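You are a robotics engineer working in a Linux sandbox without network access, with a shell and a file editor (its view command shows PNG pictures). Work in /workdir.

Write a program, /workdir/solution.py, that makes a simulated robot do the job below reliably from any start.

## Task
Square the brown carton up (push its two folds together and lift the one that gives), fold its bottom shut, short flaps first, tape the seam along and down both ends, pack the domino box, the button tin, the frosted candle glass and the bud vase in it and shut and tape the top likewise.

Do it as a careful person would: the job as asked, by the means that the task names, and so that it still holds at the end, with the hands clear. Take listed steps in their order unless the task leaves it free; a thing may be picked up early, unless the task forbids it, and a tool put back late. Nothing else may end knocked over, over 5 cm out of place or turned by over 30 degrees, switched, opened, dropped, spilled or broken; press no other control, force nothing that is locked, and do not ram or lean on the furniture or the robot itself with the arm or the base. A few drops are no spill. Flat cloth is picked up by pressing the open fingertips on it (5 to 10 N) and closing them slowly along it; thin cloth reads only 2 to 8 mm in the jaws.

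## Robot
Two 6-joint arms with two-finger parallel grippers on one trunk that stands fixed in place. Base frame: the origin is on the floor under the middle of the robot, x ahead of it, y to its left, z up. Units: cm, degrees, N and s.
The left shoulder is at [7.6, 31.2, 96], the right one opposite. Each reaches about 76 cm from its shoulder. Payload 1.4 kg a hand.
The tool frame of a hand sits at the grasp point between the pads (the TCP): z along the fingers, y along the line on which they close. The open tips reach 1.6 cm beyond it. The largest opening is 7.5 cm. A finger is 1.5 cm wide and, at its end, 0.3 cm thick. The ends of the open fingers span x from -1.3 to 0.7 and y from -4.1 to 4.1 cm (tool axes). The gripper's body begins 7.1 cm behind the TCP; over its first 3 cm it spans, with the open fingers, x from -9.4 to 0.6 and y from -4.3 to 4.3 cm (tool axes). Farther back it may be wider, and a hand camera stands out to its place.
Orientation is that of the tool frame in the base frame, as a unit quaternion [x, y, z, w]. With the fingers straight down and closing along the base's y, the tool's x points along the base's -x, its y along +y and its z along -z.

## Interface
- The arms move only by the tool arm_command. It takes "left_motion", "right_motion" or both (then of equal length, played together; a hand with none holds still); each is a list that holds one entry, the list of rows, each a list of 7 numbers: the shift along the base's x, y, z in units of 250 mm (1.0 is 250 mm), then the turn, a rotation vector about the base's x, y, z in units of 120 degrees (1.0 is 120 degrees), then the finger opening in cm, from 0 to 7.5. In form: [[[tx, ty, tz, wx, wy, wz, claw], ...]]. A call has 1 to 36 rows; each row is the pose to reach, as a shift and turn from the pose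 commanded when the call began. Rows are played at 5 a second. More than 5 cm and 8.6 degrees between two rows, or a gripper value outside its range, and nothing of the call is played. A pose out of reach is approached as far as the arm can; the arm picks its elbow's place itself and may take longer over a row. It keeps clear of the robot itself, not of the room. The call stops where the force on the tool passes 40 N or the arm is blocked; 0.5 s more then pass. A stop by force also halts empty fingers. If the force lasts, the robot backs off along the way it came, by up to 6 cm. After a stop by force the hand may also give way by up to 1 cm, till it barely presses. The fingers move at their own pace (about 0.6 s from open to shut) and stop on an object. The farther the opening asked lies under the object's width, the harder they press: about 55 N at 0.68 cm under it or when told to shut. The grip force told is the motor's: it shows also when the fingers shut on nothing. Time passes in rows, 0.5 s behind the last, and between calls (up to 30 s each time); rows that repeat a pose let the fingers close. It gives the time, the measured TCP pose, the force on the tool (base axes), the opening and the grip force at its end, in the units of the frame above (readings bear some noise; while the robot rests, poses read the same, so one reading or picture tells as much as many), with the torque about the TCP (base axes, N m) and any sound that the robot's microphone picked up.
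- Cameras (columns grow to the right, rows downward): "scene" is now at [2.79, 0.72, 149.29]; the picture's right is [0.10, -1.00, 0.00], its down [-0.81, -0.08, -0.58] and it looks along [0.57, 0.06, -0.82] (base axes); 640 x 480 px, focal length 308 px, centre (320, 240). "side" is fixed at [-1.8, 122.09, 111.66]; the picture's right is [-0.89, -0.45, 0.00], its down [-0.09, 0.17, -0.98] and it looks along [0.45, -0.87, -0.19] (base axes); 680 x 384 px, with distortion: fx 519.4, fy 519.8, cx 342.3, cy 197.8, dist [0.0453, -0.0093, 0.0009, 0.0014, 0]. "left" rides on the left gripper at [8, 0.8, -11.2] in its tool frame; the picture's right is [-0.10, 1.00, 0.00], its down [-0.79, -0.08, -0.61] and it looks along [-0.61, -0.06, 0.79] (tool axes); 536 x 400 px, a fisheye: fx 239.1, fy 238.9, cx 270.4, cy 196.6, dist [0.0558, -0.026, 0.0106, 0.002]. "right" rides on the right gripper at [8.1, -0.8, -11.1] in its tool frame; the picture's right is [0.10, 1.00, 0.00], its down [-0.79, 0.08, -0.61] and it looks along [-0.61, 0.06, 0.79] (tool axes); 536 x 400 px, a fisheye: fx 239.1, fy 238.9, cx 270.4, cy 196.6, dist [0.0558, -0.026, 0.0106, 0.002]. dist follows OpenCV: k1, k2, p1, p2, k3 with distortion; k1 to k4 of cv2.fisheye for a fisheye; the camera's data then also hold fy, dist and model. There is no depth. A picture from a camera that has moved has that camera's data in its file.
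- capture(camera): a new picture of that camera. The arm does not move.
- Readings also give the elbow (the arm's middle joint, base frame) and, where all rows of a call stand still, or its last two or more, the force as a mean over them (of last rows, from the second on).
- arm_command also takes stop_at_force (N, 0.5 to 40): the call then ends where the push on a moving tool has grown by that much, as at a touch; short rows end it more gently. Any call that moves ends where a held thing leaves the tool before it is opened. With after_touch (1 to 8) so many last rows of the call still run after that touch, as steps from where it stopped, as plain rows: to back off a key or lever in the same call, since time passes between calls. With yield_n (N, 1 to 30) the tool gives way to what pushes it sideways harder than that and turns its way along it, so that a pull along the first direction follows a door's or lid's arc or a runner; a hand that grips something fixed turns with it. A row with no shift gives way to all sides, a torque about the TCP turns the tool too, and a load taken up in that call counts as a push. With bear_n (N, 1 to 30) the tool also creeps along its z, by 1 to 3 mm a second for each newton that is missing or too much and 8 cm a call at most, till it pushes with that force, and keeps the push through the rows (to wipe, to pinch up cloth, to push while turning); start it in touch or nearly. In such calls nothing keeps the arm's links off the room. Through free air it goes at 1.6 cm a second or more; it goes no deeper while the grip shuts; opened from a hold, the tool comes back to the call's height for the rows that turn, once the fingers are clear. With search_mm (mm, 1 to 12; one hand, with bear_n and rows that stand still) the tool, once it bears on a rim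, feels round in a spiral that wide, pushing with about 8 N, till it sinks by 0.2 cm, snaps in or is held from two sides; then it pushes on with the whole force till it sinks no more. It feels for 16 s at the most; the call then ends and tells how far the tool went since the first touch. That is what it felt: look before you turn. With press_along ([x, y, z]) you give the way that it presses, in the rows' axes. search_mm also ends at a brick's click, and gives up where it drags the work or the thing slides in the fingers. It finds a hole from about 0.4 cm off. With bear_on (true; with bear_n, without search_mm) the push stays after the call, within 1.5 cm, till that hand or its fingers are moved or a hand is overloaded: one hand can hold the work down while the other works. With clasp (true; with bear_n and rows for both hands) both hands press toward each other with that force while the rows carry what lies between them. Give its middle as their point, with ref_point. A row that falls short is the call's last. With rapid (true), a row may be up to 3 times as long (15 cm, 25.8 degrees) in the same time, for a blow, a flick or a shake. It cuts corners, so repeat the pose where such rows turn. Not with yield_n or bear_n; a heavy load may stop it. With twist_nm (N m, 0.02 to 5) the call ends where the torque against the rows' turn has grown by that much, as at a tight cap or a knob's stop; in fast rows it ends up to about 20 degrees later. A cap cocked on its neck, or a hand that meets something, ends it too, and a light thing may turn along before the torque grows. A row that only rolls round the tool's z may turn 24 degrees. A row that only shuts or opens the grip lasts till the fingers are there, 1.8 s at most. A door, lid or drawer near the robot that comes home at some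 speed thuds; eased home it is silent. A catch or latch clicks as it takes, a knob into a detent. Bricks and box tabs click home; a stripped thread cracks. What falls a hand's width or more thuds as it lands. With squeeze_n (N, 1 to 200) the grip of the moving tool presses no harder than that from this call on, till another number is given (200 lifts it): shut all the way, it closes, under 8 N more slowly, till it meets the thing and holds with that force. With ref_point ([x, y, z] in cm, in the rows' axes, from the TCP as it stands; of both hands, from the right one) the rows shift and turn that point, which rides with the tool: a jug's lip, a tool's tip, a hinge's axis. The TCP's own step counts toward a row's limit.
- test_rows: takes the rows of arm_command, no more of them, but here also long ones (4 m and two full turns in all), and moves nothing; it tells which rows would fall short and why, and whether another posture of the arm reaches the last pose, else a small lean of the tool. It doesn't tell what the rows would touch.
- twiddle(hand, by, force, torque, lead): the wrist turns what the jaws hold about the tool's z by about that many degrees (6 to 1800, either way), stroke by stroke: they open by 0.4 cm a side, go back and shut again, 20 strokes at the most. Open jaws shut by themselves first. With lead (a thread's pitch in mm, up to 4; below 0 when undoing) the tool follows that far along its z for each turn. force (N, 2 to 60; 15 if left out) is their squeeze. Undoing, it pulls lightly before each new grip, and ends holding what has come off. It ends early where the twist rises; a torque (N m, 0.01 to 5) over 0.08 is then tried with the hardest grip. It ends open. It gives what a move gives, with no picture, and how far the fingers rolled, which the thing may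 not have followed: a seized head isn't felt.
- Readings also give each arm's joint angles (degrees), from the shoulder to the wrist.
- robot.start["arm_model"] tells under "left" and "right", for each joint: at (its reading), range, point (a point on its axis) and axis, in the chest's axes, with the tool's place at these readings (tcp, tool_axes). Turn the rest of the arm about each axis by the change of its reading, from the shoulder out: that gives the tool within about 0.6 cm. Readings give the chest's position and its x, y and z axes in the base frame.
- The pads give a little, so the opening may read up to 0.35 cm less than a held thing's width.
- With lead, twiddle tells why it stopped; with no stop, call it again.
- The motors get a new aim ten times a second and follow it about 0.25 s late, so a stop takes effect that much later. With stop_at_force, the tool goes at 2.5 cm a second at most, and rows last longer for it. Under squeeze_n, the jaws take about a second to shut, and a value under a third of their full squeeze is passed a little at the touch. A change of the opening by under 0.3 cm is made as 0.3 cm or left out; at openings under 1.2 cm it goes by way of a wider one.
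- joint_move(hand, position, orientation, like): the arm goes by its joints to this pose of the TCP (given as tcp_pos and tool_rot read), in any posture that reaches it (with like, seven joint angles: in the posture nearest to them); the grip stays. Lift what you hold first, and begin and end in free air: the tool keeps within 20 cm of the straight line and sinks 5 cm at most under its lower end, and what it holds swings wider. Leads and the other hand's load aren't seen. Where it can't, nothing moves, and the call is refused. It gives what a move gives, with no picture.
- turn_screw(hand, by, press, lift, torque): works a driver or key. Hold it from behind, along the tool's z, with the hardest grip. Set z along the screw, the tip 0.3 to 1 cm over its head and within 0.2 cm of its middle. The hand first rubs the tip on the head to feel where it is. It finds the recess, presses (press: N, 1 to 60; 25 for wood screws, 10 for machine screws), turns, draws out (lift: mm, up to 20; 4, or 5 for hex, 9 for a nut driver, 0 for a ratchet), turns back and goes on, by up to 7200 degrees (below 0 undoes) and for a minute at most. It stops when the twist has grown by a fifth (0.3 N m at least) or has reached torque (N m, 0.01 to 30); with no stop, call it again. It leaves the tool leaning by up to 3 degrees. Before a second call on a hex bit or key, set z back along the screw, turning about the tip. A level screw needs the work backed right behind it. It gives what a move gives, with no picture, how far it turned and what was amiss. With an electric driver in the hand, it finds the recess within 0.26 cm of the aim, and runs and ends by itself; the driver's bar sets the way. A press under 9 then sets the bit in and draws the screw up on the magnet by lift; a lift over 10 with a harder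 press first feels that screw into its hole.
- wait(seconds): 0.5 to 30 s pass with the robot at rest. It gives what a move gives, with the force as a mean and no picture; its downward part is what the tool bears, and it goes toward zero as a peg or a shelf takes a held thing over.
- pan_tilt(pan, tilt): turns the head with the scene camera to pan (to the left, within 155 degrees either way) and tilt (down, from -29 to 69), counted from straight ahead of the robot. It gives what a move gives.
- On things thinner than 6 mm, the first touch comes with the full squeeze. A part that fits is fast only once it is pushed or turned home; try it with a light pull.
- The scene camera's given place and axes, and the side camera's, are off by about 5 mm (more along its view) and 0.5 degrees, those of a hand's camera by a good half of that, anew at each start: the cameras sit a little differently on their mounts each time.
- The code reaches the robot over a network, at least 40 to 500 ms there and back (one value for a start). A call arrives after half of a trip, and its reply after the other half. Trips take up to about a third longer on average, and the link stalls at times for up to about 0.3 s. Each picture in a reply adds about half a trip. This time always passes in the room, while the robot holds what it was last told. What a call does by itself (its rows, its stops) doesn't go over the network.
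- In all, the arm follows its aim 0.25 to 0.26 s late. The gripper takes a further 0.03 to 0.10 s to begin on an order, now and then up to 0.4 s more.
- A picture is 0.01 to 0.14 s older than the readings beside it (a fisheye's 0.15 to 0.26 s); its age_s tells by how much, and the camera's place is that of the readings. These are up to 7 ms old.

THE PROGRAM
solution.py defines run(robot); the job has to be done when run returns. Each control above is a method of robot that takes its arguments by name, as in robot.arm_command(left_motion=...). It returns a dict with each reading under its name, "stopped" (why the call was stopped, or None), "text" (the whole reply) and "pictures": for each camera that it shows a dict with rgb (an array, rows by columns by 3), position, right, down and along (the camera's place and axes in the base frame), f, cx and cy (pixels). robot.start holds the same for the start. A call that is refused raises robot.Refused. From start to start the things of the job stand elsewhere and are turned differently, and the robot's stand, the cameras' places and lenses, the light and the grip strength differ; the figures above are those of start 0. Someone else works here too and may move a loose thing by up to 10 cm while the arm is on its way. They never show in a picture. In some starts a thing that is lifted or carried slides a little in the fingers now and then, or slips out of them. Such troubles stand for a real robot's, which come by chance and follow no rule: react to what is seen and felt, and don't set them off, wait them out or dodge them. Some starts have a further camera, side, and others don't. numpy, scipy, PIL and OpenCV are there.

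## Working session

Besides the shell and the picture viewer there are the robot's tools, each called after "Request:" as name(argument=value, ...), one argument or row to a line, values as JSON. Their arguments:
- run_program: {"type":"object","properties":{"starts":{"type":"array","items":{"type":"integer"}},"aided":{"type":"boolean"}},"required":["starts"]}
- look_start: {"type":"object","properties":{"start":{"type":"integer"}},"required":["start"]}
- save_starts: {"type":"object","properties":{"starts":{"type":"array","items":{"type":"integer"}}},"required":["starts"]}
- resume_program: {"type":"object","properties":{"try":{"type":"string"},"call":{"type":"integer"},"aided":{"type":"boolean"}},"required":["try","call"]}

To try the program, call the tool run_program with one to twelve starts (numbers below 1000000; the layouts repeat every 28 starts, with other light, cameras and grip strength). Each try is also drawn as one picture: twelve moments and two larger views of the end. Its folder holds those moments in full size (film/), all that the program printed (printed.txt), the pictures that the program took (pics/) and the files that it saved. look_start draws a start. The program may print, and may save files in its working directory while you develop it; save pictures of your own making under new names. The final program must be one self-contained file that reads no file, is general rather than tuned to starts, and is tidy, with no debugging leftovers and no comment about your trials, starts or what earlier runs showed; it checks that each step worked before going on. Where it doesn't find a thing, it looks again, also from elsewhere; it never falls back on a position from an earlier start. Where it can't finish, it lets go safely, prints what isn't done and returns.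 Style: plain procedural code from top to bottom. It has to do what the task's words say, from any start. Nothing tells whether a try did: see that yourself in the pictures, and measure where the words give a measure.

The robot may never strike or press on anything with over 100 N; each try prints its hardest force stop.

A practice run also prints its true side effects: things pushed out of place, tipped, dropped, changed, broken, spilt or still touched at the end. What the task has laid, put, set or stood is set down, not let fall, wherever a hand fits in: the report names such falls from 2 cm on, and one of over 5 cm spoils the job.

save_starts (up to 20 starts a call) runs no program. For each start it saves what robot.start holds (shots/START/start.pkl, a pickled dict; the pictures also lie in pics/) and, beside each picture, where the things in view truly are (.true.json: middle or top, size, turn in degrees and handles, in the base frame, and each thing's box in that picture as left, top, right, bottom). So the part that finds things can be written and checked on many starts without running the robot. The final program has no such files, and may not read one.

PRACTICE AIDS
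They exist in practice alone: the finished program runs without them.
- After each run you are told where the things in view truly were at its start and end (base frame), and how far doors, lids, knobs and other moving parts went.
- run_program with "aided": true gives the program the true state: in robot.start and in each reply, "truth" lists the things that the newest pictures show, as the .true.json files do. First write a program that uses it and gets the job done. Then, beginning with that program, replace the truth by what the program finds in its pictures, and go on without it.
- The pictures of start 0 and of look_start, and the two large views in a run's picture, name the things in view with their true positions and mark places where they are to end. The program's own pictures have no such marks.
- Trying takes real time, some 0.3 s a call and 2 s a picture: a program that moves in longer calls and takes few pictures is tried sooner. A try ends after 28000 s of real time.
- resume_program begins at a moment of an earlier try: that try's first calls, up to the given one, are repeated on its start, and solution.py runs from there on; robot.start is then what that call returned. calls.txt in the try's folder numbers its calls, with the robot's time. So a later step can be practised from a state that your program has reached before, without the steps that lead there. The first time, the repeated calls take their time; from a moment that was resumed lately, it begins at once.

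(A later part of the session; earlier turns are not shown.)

```bash
cd /workdir && wc -l src/* && cat build.py && cat src/10_kin.py src/20_motion.py
```

```text
  179 src/10_kin.py
  151 src/20_motion.py
   42 src/30_world.py
  353 src/32_vision.py
  113 src/35_hands.py
  283 src/40_carton.py
   61 src/42_turn.py
  159 src/45_tape.py
  190 src/50_things.py
  262 src/60_job.py
 1793 total
"""build.py main.py [run call]...: solution.py = src + hooks + dev overrides + main; build.py final: src alone."""
import sys, glob, pickle, base64, os, zlib
src = ''.join(open(f).read() for f in sorted(glob.glob('/workdir/src/*.py')))
if sys.argv[1] != 'final':
    res = []
    for run, n in zip(sys.argv[2::2], sys.argv[3::2]):
        d = '/workdir/runs/' + run
        d = d if os.path.isdir(d) else sorted(glob.glob(d + '*'))[0]
        f = open(d + '/rec.pkl', 'rb'); hit = None
        while True:
            try: e = pickle.load(f)
            except EOFError: break
            if e['n'] == int(n): hit = e
        assert hit, 'no such call'
        key = list(hit['r']['left_tcp_pos']) + list(hit['r']['right_tcp_pos']) + [hit['r']['time']]
        res.append((key, base64.b64encode(zlib.compress(pickle.dumps({k: hit[k] for k in ('n', 'aim', 'truth', 'state') if k in hit}))).decode()))
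    src += open('/workdir/dev/hooks.py').read() + '\nRESUME = %r\n' % res + ''.join(open(f).read() for f in os.environ.get('EXTRA', '').split()) + open(sys.argv[1]).read()
open('/workdir/solution.py', 'w').write(src)
compile(src, 'solution.py', 'exec')
"""Makes up a flat carton, tapes its bottom, packs four things in it, and shuts and tapes its top.

Lengths are in cm, angles in degrees, forces in N. A pose is (place, axes) or (place, axes, opening).
"""
import itertools

import cv2
import numpy as np
from scipy import ndimage, optimize
from scipy.spatial.transform import Rotation

X, Y, Z = np.eye(3)
TABLE = 74.0
SIDE = {'left': 1.0, 'right': -1.0}
OTHER = {'left': 'right', 'right': 'left'}
DOWN = np.diag([-1.0, 1.0, -1.0])


class Trouble(Exception):
    """A step did not work."""


# ---------------------------------------------------------------- geometry

def vec(*numbers):
    return np.array(numbers, float)


def unit(v):
    return np.asarray(v, float) / np.linalg.norm(v)


def capped(v, length):
    return v * min(1.0, length / max(np.linalg.norm(v), 1e-6))


def sin(angle):
    return np.sin(np.radians(angle))


def cos(angle):
    return np.cos(np.radians(angle))


def bearing(v):
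    return np.degrees(np.arctan2(v[1], v[0]))


def wrap(angle, period=360):
    return (angle + period / 2) % period - period / 2


def turned(v):
    return cv2.Rodrigues(np.radians(v))[0]


def rot(axis, angle):
    return turned(unit(axis) * angle)


def rotvec(R):
    return Rotation.from_matrix(R).as_rotvec(degrees=True)


def frame(z, x):
    """Tool axes with the fingers along z and the camera side as near to x as may be."""
    z = unit(z)
    x = unit(x - z * np.dot(x, z))
    return np.column_stack([x, np.cross(z, x), z])


def leaning(toward, lean):
    """Tool axes with the fingers down, but pointing toward this side by lean; the camera is on the other side."""
    return frame(toward * sin(lean) - Z * cos(lean), -toward)


# ---------------------------------------------------------------- the arms

LOW = vec(-148, -88, 2, -88, 2, -118)
HIGH = vec(173, 118, 175, 88, 178, 118)
STIFFNESS = vec(80, 80, 80, 10, 10, 10)


def joints_for(hand, p, R):
    """The six joint angles of a pose, and the degrees left to the nearest joint's end (below 0: out of reach)."""
    s = SIDE[hand]
    w = p - 16.63 * R[:, 2] - 4.4 * R[:, 0] - vec(6, 30 * s, 96)
    pan = bearing(w)
    A = rot(Z, -pan) @ R
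    pitch = bearing((A[2, 2], A[0, 2])) % 360
    lean = np.degrees(np.arcsin(np.clip(A[1, 2], -1, 1)))
    out, up = np.hypot(w[0], w[1]) - 2 - 7.4 * sin(pitch), w[2] - 7.4 * cos(pitch)
    stretch = (out ** 2 + up ** 2 - 26.4 ** 2 - 25.224 ** 2) / (2 * 26.4 * 25.224)
    bend = np.degrees(np.arccos(np.clip(stretch, -1, 1)))
    shoulder = bearing((up, out)) - bearing((26.4 + 25.224 * cos(bend), 25.224 * sin(bend)))
    elbow = bend + 13.76
    roll = bearing(((rot(Y, pitch) @ rot(X, -lean)).T @ A)[:, 0])
    q = vec(-s * pan, shoulder, elbow, pitch - shoulder - elbow, 90 + s * lean, -s * roll)
    return q, min((q - LOW).min(), (HIGH - q).min(), bend - 10 if stretch < 1 else -10 - 100 * (stretch - 1))


def chain(hand, q):
    """The tool's place and axes at these joint angles, with a point on each joint's axis and that axis."""
    s = SIDE[hand]
    p, R = vec(6, 30 * s, 96), np.eye(3)
    links = (((0, 0, 0), -s * Z, 0), ((2, 0, 0), Y, 0), ((0, 0, 26.4), Y, 90), ((24.5, 0, 6), Y, 90),
             ((0, 0, -7.4), s * X, 90), ((0, 0, 0), s * Z, 0))
    points, axes = [], []
    for (shift, axis, zero), angle in zip(links, q):
        p = p + R @ shift
        points.append(p)
        axes.append(R @ axis)
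        R = R @ turned(axis * (angle - zero))
    return p + R @ vec(-4.4, 0, -16.63), R @ DOWN, np.array(points), np.array(axes)


def room(hand, p, R):
    return joints_for(hand, p, R)[1]


def reachable(hand, p, R, margin=3.0):
    """The tool's axes, turned as little as is needed for the arm to reach p."""
    for _ in range(30):
        if room(hand, p, R) >= margin:
            break
        R = max((rot(axis, d) @ R for axis in (X, Y, Z) for d in (-1.5, 1.5)), key=lambda Q: room(hand, p, Q))
    return R


def bending(hand, q, push, at):
    """How far the soft joints give when a point of the tool pushes with this force."""
    p, R, points, axes = chain(hand, q)
    return np.degrees(np.cross(axes, (p + R @ at - points) / 100) @ push / STIFFNESS)


def loaded(hand, p, R, push, at=(0, 0, 1.3)):
    """The pose to ask for so that the arm rests at p, R while a point of the tool pushes with this force."""
    q = joints_for(hand, p, R)[0]
    return chain(hand, q + bending(hand, q, push, at))[:2]


def tips_at(hand, tip, R, opening, push=(0, 0, 0)):
    """The pose that puts the point between the fingertips at tip, pushing with this force."""
    R = reachable(hand, tip - 1.5 * R[:, 2], R, 5)
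    return (*loaded(hand, tip - 1.5 * R[:, 2], R, push), opening)


def hand_balls(hand, p, R, opening):
    """Balls (x, y, z, radius) that fill the fingers, the hand, its camera and the wrist."""
    balls = []
    for z, back, half in ((1.3, -0.7, 0.2), (0.2, -1.8, 0.35), (-1.2, -3.0, 0.55), (-2.8, -4.4, 0.75),
                          (-4.4, -6.0, 0.95), (-6.0, -8.3, 1.15)):
        for x in np.linspace(0.6 - half, back, int(2 - back / 1.3)):
            balls += [(x, s * (opening / 2 + half), z, half) for s in (1, -1)]
    balls += [(x, y, -8.0, 0.95) for x in np.linspace(-8.6, -0.2, 6) for y in np.linspace(-3.5, 3.5, 5)]
    balls += [(-4.4, 0, z, 3.0) for z in (-11, -13, -15, -17.5)] + [(-8.2, 0, -9.6, 1.5)]
    balls += [(x, 0.6 * SIDE[hand], -11.8, 0.6) for x in (0, 1.5, 3, 4.5, 6)] + [(8.4, 0.8 * SIDE[hand], -11.8, 1.9)]
    balls = np.array(balls)
    balls[:, :3] = p + balls[:, :3] @ R.T
    return balls


def arm_balls(hand, p, R):
    """Balls that fill the wrist motor and the two long links."""
    _, _, points, axes = chain(hand, joints_for(hand, p, R)[0])
    balls = [(*(points[4] + SIDE[hand] * d * axes[4]), 4.0) for d in (0.0, 4.0, 8.0)]
    for a, b in ((3, 2), (2, 1)):
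        balls += [(*(points[a] + f * (points[b] - points[a])), 4.5) for f in np.linspace(0, 1, 7)]
    return np.array(balls)


def gap_to_block(balls, middle, axes, half):
    """The least distance from the balls to a block (below 0 inside it)."""
    d = np.abs((balls[:, :3] - middle) @ axes) - half
    return (np.linalg.norm(np.maximum(d, 0), axis=1) + np.minimum(d.max(1), 0) - balls[:, 3]).min()


def gap_to_trunk(balls):
    return (np.maximum(balls[:, 0] - 16.5, balls[:, 2] - 91.5) - balls[:, 3]).min()


# ---------------------------------------------------------------- moving

LINK = {}       # the robot and its last reply
AIM = {}        # for each hand: the pose that is wanted
SENT = {}       # the pose that was commanded for it
HEADING = {}    # the way that each joint last went, from -1 to 1
LOAD = {}       # the weight in the hand, and its place in the tool's axes
TAKEN = {}      # the pose at which the hand took that weight up
EMPTY = (0.0, np.zeros(3))


def begin(robot):
    LINK.update(robot=robot, reply=robot.start)
    for hand in SIDE:
        AIM[hand] = (*pose(hand), float(np.clip(opening(hand), 0, 7.5)))
        SENT[hand] = pose(hand)
        HEADING[hand], LOAD[hand] = np.zeros(6), EMPTY


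def call(name, **arguments):
    robot = LINK['robot']
    try:
        reply = getattr(robot, name)(**arguments)
    except robot.Refused as refusal:
        raise Trouble(f'the robot refused: {refusal}')
    if 'left_tcp_pos' in reply:
        LINK['reply'] = reply
    return reply


def pose(hand):
    reply = LINK['reply']
    return vec(*reply[hand + '_tcp_pos']), Rotation.from_quat(reply[hand + '_tool_rot']).as_matrix()


def fingertips(hand):
    p, R = pose(hand)
    return p + 1.5 * R[:, 2]


def opening(hand):
    return LINK['reply'][hand + '_gripper_width']


def between(a, b, f):
    return a[0] + f * (b[0] - a[0]), turned(f * rotvec(b[1] @ a[1].T)) @ a[1]


def rows_apart(a, b, shift, turn):
    return max(np.linalg.norm(b[0] - a[0]) / shift, np.linalg.norm(rotvec(b[1] @ a[1].T)) / turn)


def lead(hand, before, after):
    """The command that takes the hand to a pose: each joint is sent ahead by what friction and load keep it back."""
    q = joints_for(hand, *after[:2])[0]
    way = HEADING[hand] = np.clip(HEADING[hand] + (q - joints_for(hand, *before[:2])[0]) / 0.3, -1, 1)
    reach = np.linalg.norm(after[0][:2] - 10 * after[1][:2, 2] - vec(6, 30 * SIDE[hand]))
    lag = vec(0.25, 0.026 * reach, 0.6 if way[2] > 0 else 0.95, 1.2, 0.75, 0.75)
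    q = q + way * lag + bending(hand, q, LOAD[hand][0] * Z, LOAD[hand][1])
    return (*chain(hand, np.clip(q, LOW + 0.5, HIGH - 0.5))[:2], after[2])


def send(hand):
    """Commands a hand's pose outright. Rows count from the commanded pose, and one that falls short shifts it."""
    call('joint_move', hand=hand, position=SENT[hand][0].tolist(), like=LINK['reply'][hand + '_joint angles'],
         orientation=Rotation.from_matrix(SENT[hand][1]).as_quat().tolist())


def halt(hands, stopped):
    """After a call that ended early: makes the poses at which the hands stand their commanded ones, as a stop does."""
    for hand in SIDE if stopped else hands:
        SENT[hand], AIM[hand], HEADING[hand] = pose(hand), (*pose(hand), AIM[hand][2]), np.zeros(6)
        if not stopped:
            send(hand)


def move(left=None, right=None, speed=20.0, turn=38.0, **how):
    """Takes one or both hands through their poses, in step with each other. Gives the sounds heard meanwhile."""
    ways = {hand: way if isinstance(way, list) else [way] for hand, way in (('left', left), ('right', right)) if way}
    track = {hand: [] for hand in ways}
    for k in range(max(map(len, ways.values()))):
        start = dict(AIM)
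        goal = {hand: way[min(k, len(way) - 1)] for hand, way in ways.items()}
        count = int(max(rows_apart(start[hand], goal[hand], speed / 5, turn / 5) for hand in ways) + 0.999) or 1
        for f in np.arange(1, count + 1) / count:
            step = {}
            for hand in ways:
                p, R = between(start[hand], goal[hand], f)
                before, AIM[hand] = AIM[hand], (p, reachable(hand, p, R), goal[hand][2])
                step[hand] = (track[hand][-1] if track[hand] else SENT[hand], lead(hand, before, AIM[hand]))
            parts = int(max(rows_apart(*pair, 4.9, 8.5) for pair in step.values())) + 1
            for hand, (a, b) in step.items():
                track[hand] += [(*between(a, b, part / parts), b[2]) for part in range(1, parts + 1)]
    sounds = ''
    for first in range(0, len(next(iter(track.values()))), 36):
        rows = {hand + '_motion': [[[*((p - SENT[hand][0]) / 25).tolist(), *(rotvec(R @ SENT[hand][1].T) / 120).tolist(),
                                     float(g)] for p, R, g in track[hand][first:first + 36]]] for hand in ways}
        reply = call('arm_command', **rows, **how)
        sounds += str(reply.get('heard', ''))
        if reply['stopped'] or 'out of reach' in reply['text']:
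            halt(ways, reply['stopped'])
            raise Trouble(reply['stopped'] or 'a pose was out of reach')
        SENT.update({hand: track[hand][first:first + 36][-1][:2] for hand in ways})
    return sounds


def swing(hand, goal):
    """Poses that take the hand to the goal by turning all joints evenly, without sagging on the way."""
    start = AIM[hand]
    q0, q1 = (joints_for(hand, *end[:2])[0] for end in (start, goal))
    count = int(np.abs(q1 - q0).max() / 12) + 1
    way = []
    for f in np.arange(1, count + 1) / count:
        p, R = chain(hand, q0 + f * (q1 - q0))[:2]
        way.append((vec(*p[:2], max(p[2], start[0][2] + f * (goal[0][2] - start[0][2]))), R, goal[2]))
    return way


def grip(hand, width, force=30):
    """Opens or shuts the fingers where they are, and tells how wide they stand."""
    try:
        move(**{hand: [(*AIM[hand][:2], width)] * 2}, squeeze_n=force)
    except Trouble:
        if abs(opening(hand) - width) > 0.5:
            raise
    return opening(hand)


def rest(*hands):
    """Takes the hands out to the sides, where they hide little."""
    move(**{hand: swing(hand, (vec(30, 42 * SIDE[hand], 106), leaning(X, 20), 7.5)) for hand in hands}, speed=24)
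    for hand in hands:
        if rows_apart(pose(hand), AIM[hand], 0.8, 2.2) > 1:
            send(hand)


def shifted(hand, by, width=None):
    p, R, g = AIM[hand]
    return p + by, R, g if width is None else width


def felt(hand, at=(0, 0, 1.3)):
    """The force with which a point of the tool pushes, from how far the joints stand off their aim."""
    p, R = pose(hand)
    q = joints_for(hand, p, R)[0]
    _, _, points, axes = chain(hand, q)
    torque = STIFFNESS * np.radians(joints_for(hand, *AIM[hand][:2])[0] - q)
    trust = vec(1, 1, 1, 4, 6, 6)
    return np.linalg.lstsq(np.cross(axes, (p + R @ at - points) / 100) * trust[:, None], torque * trust, rcond=None)[0]
```

```bash
cd /workdir && cat src/30_world.py src/32_vision.py
```

```text
# ---------------------------------------------------------------- what stands on the table

SIZE = {
    'domino box': (11.0, 5.0, 3.4), 'button tin': (8.5, 5.2, 3.4), 'frosted candle glass': (5.4, 5.4, 6.4),
    'bud vase': (4.8, 4.8, 7.2), 'tape gun': (30.7, 12.5, 5.8), 'tall shaker': (7.6, 3.9, 9.5),
    'short shaker': (6.0, 3.9, 5.5), 'leaflet': (1.0, 42.0, 29.7),
}
WORLD = {}      # for each thing that has been found: its middle and its turn
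EDGES = {}      # the table's near, right and left edge
PACKED = []     # the things that are in the carton
PLACES = {}     # where the carton is to be for each kind of work
CARTON = {}     # how the carton was last seen
GUESSES = []    # how it may have become since

# How the carton's axes (across, along, toward the end being worked on) lie in each of its stances.
LYING = np.column_stack([Z, Y, -X])
STANDING = np.eye(3)
ON_END = np.column_stack([-Y, Z, -X])
FLAT = 88.7     # the shear of the flat carton
TAPING = 79.0   # the carton's turn for taping, at which the gun's arm reaches both ends and passes the other arm


def block_of(name, place=None):
    """The middle, axes and half sizes of a block round a thing, where it stands or at another place."""
    (middle, turn), size = place or WORLD[name], vec(*SIZE[name])
    axes = rot(Z, turn) @ rot(Y, 30 * (name == 'leaflet'))
    return vec(*middle[:2], TABLE) + axes[:, 2] * size[2] / 2, axes, size / 2


def side_wall():
    """The room's wall that runs along the table's right edge, as a block."""
    return vec(50, EDGES['right'] - 11.5, 100), np.eye(3), vec(80, 10, 100)


def is_round(name):
    return SIZE[name][0] == SIZE[name][1]


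def inside_table(p):
    return np.min([p[0] - EDGES['near'], p[1] - EDGES['right'], EDGES['left'] - p[1]], axis=0)


# ---------------------------------------------------------------- seeing

# Redness and blueness against the table's green, the least and the most brightness, and the spread of the hue.
COLOURS = {
    'card': (0.415, -0.12, -2.0, 1.2, 0.05), 'red': (1.1, 0.0, -1.5, 1.0, 0.15), 'blue': (-0.1, 0.55, -1.5, 0.8, 0.2),
    'orange': (0.65, -0.52, -1.2, 0.8, 0.13), 'grey': (0.19, 0.17, -0.45, 1.0, 0.04), 'beige': (0.21, 0.07, -0.2, 0.7, 0.04),
    'white': (0.24, 0.12, 0.55, 2.0, 0.08),
}
GREEN = {}      # the table's colour in each camera
OFFSET = np.zeros(3)    # what is to be added to places seen by the scene camera to get the arms' places


def project(pic, points):
    """The pixels at which a picture shows these points."""
    x, y, z = np.moveaxis((points - pic['position']) @ pic['axes'], -1, 0)
    if pic.get('model') == 'fisheye':
        r = np.hypot(x, y) + 1e-9
        a = np.minimum(np.arctan2(r, z), 1.6)
        scale = a * np.polyval([*pic['dist'][3::-1], 1], a * a) / r
    else:
        scale = 1 / np.maximum(z, 1e-3)
    return np.stack([pic['cx'] + pic['f'] * x * scale, pic['cy'] + pic['f'] * y * scale], -1)


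def read_picture(camera, pic):
    """Adds to a picture each pixel's redness, blueness and brightness against the table's."""
    logs = np.log(cv2.GaussianBlur(pic['rgb'].astype(np.float32), (0, 0), 0.7) + 4)
    red, green, blue = np.moveaxis(logs, -1, 0)
    table = (red - green < -0.08) & (np.abs(blue - green + 0.15) < 0.2) & (green > 3.5)
    if table.sum() > 4000 or camera not in GREEN:
        GREEN[camera] = np.median(logs[table], axis=0) if table.any() else np.log(vec(76, 92, 79))
    red, green, blue = np.moveaxis(logs - GREEN[camera].astype(np.float32), -1, 0)
    return dict(pic, tints=np.dstack([red - green, blue - green, (red + green + blue) / 3, np.ones_like(red)]),
                cx=pic['cx'] - 0.5, cy=pic['cy'] - 0.5,
                axes=np.column_stack([pic['right'], pic['down'], pic['along']]),
                position=vec(*pic['position']) + OFFSET * (camera == 'scene'))


def picture(camera):
    return read_picture(camera, call('capture', camera=camera)['pictures'][camera])


def likeness(tints, colour):
    """For each pixel: 1 where it has the colour, -1 where it shows the table, 0 where it shows something else."""
    u, v, dim, bright, spread = COLOURS[colour]
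    redness, blueness, light, free = np.moveaxis(tints, -1, 0)
    part = (redness * u + blueness * v) / (u * u + v * v)
    astray = np.hypot(redness - np.clip(part, -0.3, 1.35) * u, blueness - np.clip(part, -0.3, 1.35) * v)
    fits = np.clip(2 - astray / np.maximum(spread * part, 0.06), 0, 1) * np.where(part < 0.5, light < 0.4, (light > dim) & (light < bright))
    return np.clip(4 * part - 2, -1, 1) * fits * free


def from_above(pic, image, level, step=1.0):
    """The image laid on a level over the table, with the place of each of its cells."""
    places = np.stack([*np.mgrid[14:100:step, -78:64:step], np.full(np.mgrid[14:100:step, -78:64:step][0].shape, level)], -1)
    pixels = project(pic, places).astype(np.float32)
    return cv2.remap(image.astype(np.float32), pixels[..., 0], pixels[..., 1], cv2.INTER_LINEAR), places


def zoomed(pic, points, margin, size):
    """The part of a picture that shows these points and a margin around them, enlarged to a given size."""
    pixels = project(pic, np.vstack([points + margin * way for way in (X, -X, Y, -Y)]))
    low, high = np.maximum(pixels.min(0), -50), np.minimum(pixels.max(0), 700)
    scale = size / max((high - low).max(), 10)
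    shape = np.maximum((high - low) * scale, 4).astype(int)
    tints = cv2.warpAffine(pic['tints'], np.column_stack([np.eye(2), -low]) * scale, tuple(shape.tolist()))
    return dict(pic, tints=tints, f=pic['f'] * scale, cx=(pic['cx'] - low[0]) * scale, cy=(pic['cy'] - low[1]) * scale)


def paint(pic, parts):
    """An image that holds in each pixel the number of the last of these convex parts that covers it."""
    labels = np.zeros(pic['tints'].shape[:2], np.uint8)
    for number, points in enumerate(parts, 1):
        hull = cv2.convexHull(np.clip(project(pic, points) * 16, -1e6, 1e6).astype(np.int32))
        cv2.fillConvexPoly(labels, hull, number, shift=4)
    return labels


def climb(worth, start, steps, rounds=4):
    """Changes numbers by ever smaller steps for as long as their worth grows."""
    best, value = np.array(start, float), worth(start)
    for level in range(rounds):
        for _ in range(8):
            before = value
            for change in np.diag(steps)[np.nonzero(steps)] / 2 ** level:
                for trial in (best + change, best - change):
                    new = worth(trial)
                    if new > value:
                        best, value = trial, new
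                        break
            if value == before:
                break
    return best, value


def brick(size, middle):
    return np.array(list(itertools.product((-0.5, 0.5), repeat=3))) * size + middle


def rounded(*rings, middle=(0, 0)):
    """Points on level rings (radius, height)."""
    return np.array([(middle[0] + r * cos(a), middle[1] + r * sin(a), z) for r, z in rings for a in range(0, 360, 20)])


def shape_of(name):
    """The coloured convex parts of a thing, as it stands on the table."""
    length, width, height = SIZE[name]
    if name == 'tape gun':
        return [('red', brick((12.6, 2.0, 3.6), (-9.0, -1.75, 2.9))), ('orange', rounded((5.3, 0.6), (5.3, 5.4), middle=(3.5, 0.8))),
                ('red', rounded((3.4, 5.6), middle=(3.5, 0.8)))]
    if name == 'bud vase':
        return [('orange', rounded((1.7, 0), (2.4, 1.5), (2.4, 3.0), (1.3, 5.0))), ('orange', rounded((1.2, 5.0), (1.4, 7.1)))]
    if name == 'frosted candle glass':
        return [('grey', rounded((2.2, 0.6), (2.75, 6.6)))]
    if name == 'leaflet':
        return [('white', brick((0, width, height), (0, 0, height / 2)) @ rot(Y, 30).T)]
    if 'shaker' in name:
        return [('beige', np.vstack([rounded((1.6, 0.3), (2.2, height - 0.4), middle=(end * (length / 2 - 1.7), 0)) for end in (1, -1)]))]
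    return [('red' if name == 'domino box' else 'blue', brick(SIZE[name], (0, 0, height / 2)))]


def placed(shape, x, y, turn):
    return [points @ rot(Z, turn).T + vec(x, y, TABLE) for _, points in shape]


def parts_of(name):
    return placed(shape_of(name), *WORLD[name][0][:2], WORLD[name][1]) if name in WORLD else []


def spill(like, inside):
    """How much of a colour shows just outside an outline."""
    rim = ndimage.binary_dilation(inside, iterations=8) & ~ndimage.binary_dilation(inside, iterations=3)
    return np.maximum(like, 0)[rim].sum() / max(rim.sum(), 1)


def fit_thing(pic, name, place, reach=4.0):
    """Fits a thing's outline near a place. Gives how well it shows there (1 at best), and its place."""
    shape = shape_of(name)
    start = vec(*place[0][:2], place[1])
    view = zoomed(pic, np.vstack(placed(shape, *start)), reach, 150)
    maps = [likeness(view['tints'], colour) for colour, _ in shape]

    def worth(numbers):
        labels = paint(view, placed(shape, *numbers))
        return sum(like[labels == number].sum() for number, like in enumerate(maps, 1))
    steps = vec(1.6, 1.6, 0 if is_round(name) else 12)
    best, value = climb(worth, start, steps, 5)
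    inside = paint(view, placed(shape, *best)) > 0
    area = max(view['tints'][inside, 3].sum(), 0.6 * inside.sum(), 200)
    return value / area - spill(np.max(maps, axis=0), inside), (best[:2], best[2])


def find_thing(pic, name):
    """Tries the likeliest spots on the table for a thing. Gives how well it shows at the best one, and its place."""
    colour, points = shape_of(name)[name == 'tape gun']
    middle = points.mean(0)
    like, places = from_above(pic, likeness(pic['tints'], colour), TABLE + middle[2])
    blur = min(SIZE[name][1] / 3, 8)
    blobs = ndimage.gaussian_filter(np.maximum(like, 0), blur) - ndimage.gaussian_filter(np.maximum(like, 0), 2 * blur)
    peaks = (blobs == ndimage.maximum_filter(blobs, 5)) & (inside_table(np.moveaxis(places, -1, 0)) > -1)
    turns = [0] if is_round(name) or name == 'leaflet' else range(0, 360 if name == 'tape gun' else 180, 45)
    found = [fit_thing(pic, name, WORLD[name])] if name in WORLD else []
    if not found or found[0][0] < 0.65:
        for spot in places[peaks][np.argsort(-blobs[peaks])[:3]]:
            found += [fit_thing(pic, name, (spot - rot(Z, turn) @ middle, turn), reach=6) for turn in turns]
    return max(found, key=lambda one: one[0], default=(0, None))


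def claim(pic, parts):
    """Marks the pixels of something that has been found, so that they count for nothing else."""
    pic['tints'][ndimage.binary_dilation(paint(pic, parts) > 0), 3] = 0


def find_edges(pic):
    green, places = from_above(pic, np.hypot(pic['tints'][..., 0], pic['tints'][..., 1]) < 0.1, TABLE, 0.5)
    top = places[ndimage.binary_opening(green > 0.5, iterations=2)]
    if len(top) < 4000:
        raise Trouble('the table is not to be seen')
    EDGES.update(near=np.percentile(top[:, 0], 0.3), right=np.percentile(top[:, 1], 0.2), left=np.percentile(top[:, 1], 99.8))


def carton_panels(numbers):
    """The corners of the carton's walls and flaps, and its middle, for x, y, turn, shear and four flap angles."""
    x, y, turn, shear, *flaps = numbers
    across, along = 7.67 * vec(cos(shear), sin(shear), 0), 11.17 * Y
    panels = []
    for middle, half, height, angle in zip((across, -across, along, -along), (along, along, across, across), (5.1, 5.1, 4.7, 4.7), flaps):
        out = unit(np.cross(half, Z))
        out *= np.sign(out @ middle)
        middle, narrow = middle + 0.17 * out, half - 0.2 * unit(half)
        low, high = middle - height * Z, middle + height * Z
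        rim = high + 7.5 * (cos(angle) * Z - sin(angle) * out)
        foot = low - 7.5 * (out if CARTON['shut'] else Z)
        panels += [(low - half, low + half, high + half, high - half), (high - narrow, high + narrow, rim + narrow, rim - narrow),
                   (low - narrow, low + narrow, foot + narrow, foot - narrow)]
    panels = np.array(panels) @ (rot(Z, turn) @ CARTON['stance']).T
    mid = vec(x, y, TABLE - panels[..., 2].min())
    return panels + mid, mid


def carton_numbers():
    return vec(*CARTON['mid'][:2], CARTON['turn'], CARTON['shear'], *CARTON['flaps'])


def fit_carton(pic, start):
    """Fits the carton's outline and the edges between its panels.

    Gives how much of the picture that explains, how well it shows (1 at best), and its numbers."""
    view = zoomed(pic, carton_panels(start)[0].reshape(-1, 3), 6, 260)
    card, tape = likeness(view['tints'], 'card'), likeness(view['tints'], 'orange')
    like = np.where(tape > 0, np.maximum(tape, card), card)
    behind = paint(view, parts_of('leaflet')) > 0
    like[behind] -= np.maximum(likeness(view['tints'], 'white'), 0)[behind] + 0.2 * (like[behind] <= 0)
    weight, light = np.maximum(card, 0), np.clip(view['tints'][..., 2], -0.3, 0.7)
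    layers = [(like - 6 * weight * light ** 2).ravel(), weight.ravel(), (weight * light).ravel()]

    def labels(numbers):
        panels = carton_panels(numbers)[0]
        middles = panels.mean(1)
        return paint(view, panels[np.argsort(middles[:, 2] - np.linalg.norm(middles - pic['position'], axis=1))])

    def worth(numbers):
        each = labels(numbers).ravel()
        gain, area, total = (np.bincount(each, layer, 13)[1:] for layer in layers)
        unlikely = 5 * np.abs((numbers - start)[3:]).sum() + 50 * np.maximum(numbers[4:] - 98, 0).sum()
        return gain.sum() + 6 * (total ** 2 / (area + 1e-3)).sum() - unlikely
    locked = abs(CARTON['shear']) > 80 or CARTON['shut'] or max(CARTON['flaps'][2:]) > 70
    best = climb(worth, start, vec(2, 2, 6, 0, 0, 0, 0, 0), 2)[0]
    best, value = climb(worth, best, vec(1, 1, 3, 0 if locked else 6, *[12 * CARTON['stance'][2, 2]] * 4), 5)
    inside = labels(best) > 0
    shows = like[inside].sum() / max(np.abs(like[inside]).sum(), 0.7 * inside.sum(), 200) - 2 * spill(like * ~behind, inside)
    return value * (pic['f'] / view['f']) ** 2, shows, best


def keep_carton(numbers):
    panels, mid = carton_panels(numbers)
    CARTON.update(mid=mid, turn=numbers[2], shear=numbers[3], flaps=list(numbers[4:]))
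    corners = (panels.reshape(-1, 3) - mid) @ rot(Z, numbers[2])
    WORLD['carton'] = (mid + rot(Z, numbers[2]) @ (corners.max(0) + corners.min(0)) / 2, numbers[2])
    SIZE['carton'] = tuple(np.ptp(corners, axis=0))
    return mid, rot(Z, numbers[2])


def expect(**changes):
    """Notes what the next step is to make of the carton."""
    GUESSES.append(dict(GUESSES[-1] if GUESSES else CARTON, **changes))


def see_carton():
    """Looks whether the carton is as it was or as expected, if need be farther around. Gives its middle and its axes."""
    pic, guesses, fits = picture('scene'), GUESSES + [dict(CARTON)], []
    for off in sorted(itertools.product((0, -7, 7), (0, -7, 7), (0, -25, 25)), key=np.count_nonzero):
        for guess in guesses:
            CARTON.update(guess)
            fits.append((*fit_carton(pic, carton_numbers() + vec(*off, 0, 0, 0, 0, 0)), guess))
        _, shows, numbers, guess = max(fits, key=lambda fit: fit[0])
        if shows > 0.85:
            break
    if shows < 0.65:
        CARTON.update(guesses[-1])
        raise Trouble('the carton is not to be made out')
    CARTON.update(guess)
    GUESSES.clear()
    return keep_carton(numbers)


def find_flat(pic):
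    """Finds the flat carton. Its bottom flaps are those that leave the short wall on the left in the upper layer."""
    like, places = from_above(pic, likeness(pic['tints'], 'card'), TABLE + 0.7, 0.5)
    patches = ndimage.label(ndimage.binary_opening(like > 0.3, iterations=3) & (inside_table(np.moveaxis(places, -1, 0)) > -2)
                            & (places[..., 0] < EDGES['near'] + 60))[0]
    if not patches.any():
        return False
    middle, size, turn = cv2.minAreaRect(places[patches == np.bincount(patches.ravel())[1:].argmax() + 1][:, :2].astype(np.float32))
    CARTON.update(stance=LYING, shut=False, shear=-FLAT, flaps=[0, 0, 0, 0])
    _, shows, best = fit_carton(pic, vec(*middle, wrap(turn + 90 * (size[0] > size[1]), 180), -FLAT, 0, 0, 0, 0))
    mid, A = keep_carton(best)
    spots = mid + 0.3 * Z + np.arange(-11, 11.1, 0.5)[:, None, None] * A[:, 0] + np.arange(-6, 6.01, 0.1)[:, None] * A[:, 1]
    pixels = project(pic, spots).astype(np.float32)
    light = cv2.remap(pic['tints'][..., 2], pixels[..., 0], pixels[..., 1], cv2.INTER_LINEAR).mean(0)
    groove = (light[:-14] + light[14:]) / 2 - light[7:-7]
    if groove[:40].max() > groove[-40:].max():
        keep_carton(best + vec(0, 0, wrap(best[2] + 180) - best[2], 0, 0, 0, 0, 0))
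    print('flat', shows, groove[:40].max() * 100, groove[-40:].max() * 100)
    if shows < 0.7:
        CARTON.clear()
    return bool(CARTON)


def look():
    """Finds all that stands on the table. Gives the names of the things that show well."""
    pic, shown = picture('scene'), []
    if not PLACES or not EDGES:
        find_edges(pic)
    for name in ('leaflet', 'carton', 'tape gun', 'tall shaker', 'short shaker', 'bud vase', 'button tin', 'domino box', 'frosted candle glass'):
        if name == 'carton':
            if CARTON or find_flat(pic):
                claim(pic, carton_panels(carton_numbers())[0])
                shown.append(name)
        elif name not in PACKED:
            shows, place = find_thing(pic, name)
            if shows > (0.33 if name in ('leaflet', 'domino box') else 0.45):
                WORLD[name] = (place[0], 0 if is_round(name) else place[1])
                claim(pic, parts_of(name))
                shown.append(name)
    return shown


def look_for(*names):
    """Looks till these things show well, also with the head turned and the hands drawn farther back."""
    for pan, out in ((0, 0), (15, 7), (-15, 7)):
        if out:
            move(**{hand: (vec(30 - out, 42 * SIDE[hand], 108), leaning(X, 10), AIM[hand][2]) for hand in SIDE})
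            call('pan_tilt', pan=pan, tilt=55)
        missing = set(names) - set(look())
        if out:
            call('pan_tilt', pan=0, tilt=55)
        if not missing:
            return
    raise Trouble('not found: ' + ', '.join(missing))


def finger_astray(pic, hand):
    """How far the scene camera sees the tip of a hand's nearer finger from where the arm's readings put it."""
    p, R = pose(hand)
    side, half = -np.sign(R[0, 1]), opening(hand) / 2
    edge = ((0.6, 0.8, 0.3), (-0.8, 0.8, 0.3), (-2.3, -0.8, 0.75), (-7.0, -5.6, 2.0), (0.6, -5.6, 2.0))
    finger = p + np.array([(x, side * (half + y), z) for x, z, thick in edge for y in (0, thick)]) @ R.T
    window = p + R @ vec(0, side * half, 0.8) + rounded((2.4, 0))
    view = zoomed(pic, window, 3, 200)
    redness, blueness, light, _ = np.moveaxis(view['tints'], -1, 0)
    dim = np.min([(-0.17 - light) * 6, (blueness + 0.06) * 25, (redness - 0.07) * 25], axis=0)
    grey = np.clip(np.maximum((blueness - 0.08) * 15, dim), -1, 1)

    def worth(off):
        near, inside = (paint(view, [part + vec(*off, 0)]) > 0 for part in (window, finger))
        return (grey[near & inside].sum() - np.maximum(grey, 0)[near & ~inside].sum()) / max((near & inside).sum(), 50)
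    return max((climb(worth, start, vec(0.5, 0.5)) for start in itertools.product((-1.2, 0, 1.2), (-1, 0, 1))), key=lambda found: found[1])


def calibrate():
    """Shows the scene camera both hands' fingertips, to learn how far off it sees things."""
    middle = vec(*PLACES['folding'], TABLE + 13)
    ways = {hand: tips_at(hand, middle + 8 * SIDE[hand] * Y, leaning(-SIDE[hand] * Y, 42), 5) for hand in SIDE}
    move(**{hand: swing(hand, (ways[hand][0] + 9 * Z, *ways[hand][1:])) + [ways[hand]] for hand in SIDE})
    pic = picture('scene')
    found = [off for off, shows in (finger_astray(pic, hand) for hand in SIDE) if shows > 0.5]
    print('calibrate', *[finger_astray(pic, hand) for hand in SIDE])
    OFFSET[:2] -= np.sum(found, axis=0) / (len(found) + 0.3)
    move(**{hand: shifted(hand, 9 * Z) for hand in SIDE})
    rest('left', 'right')
```

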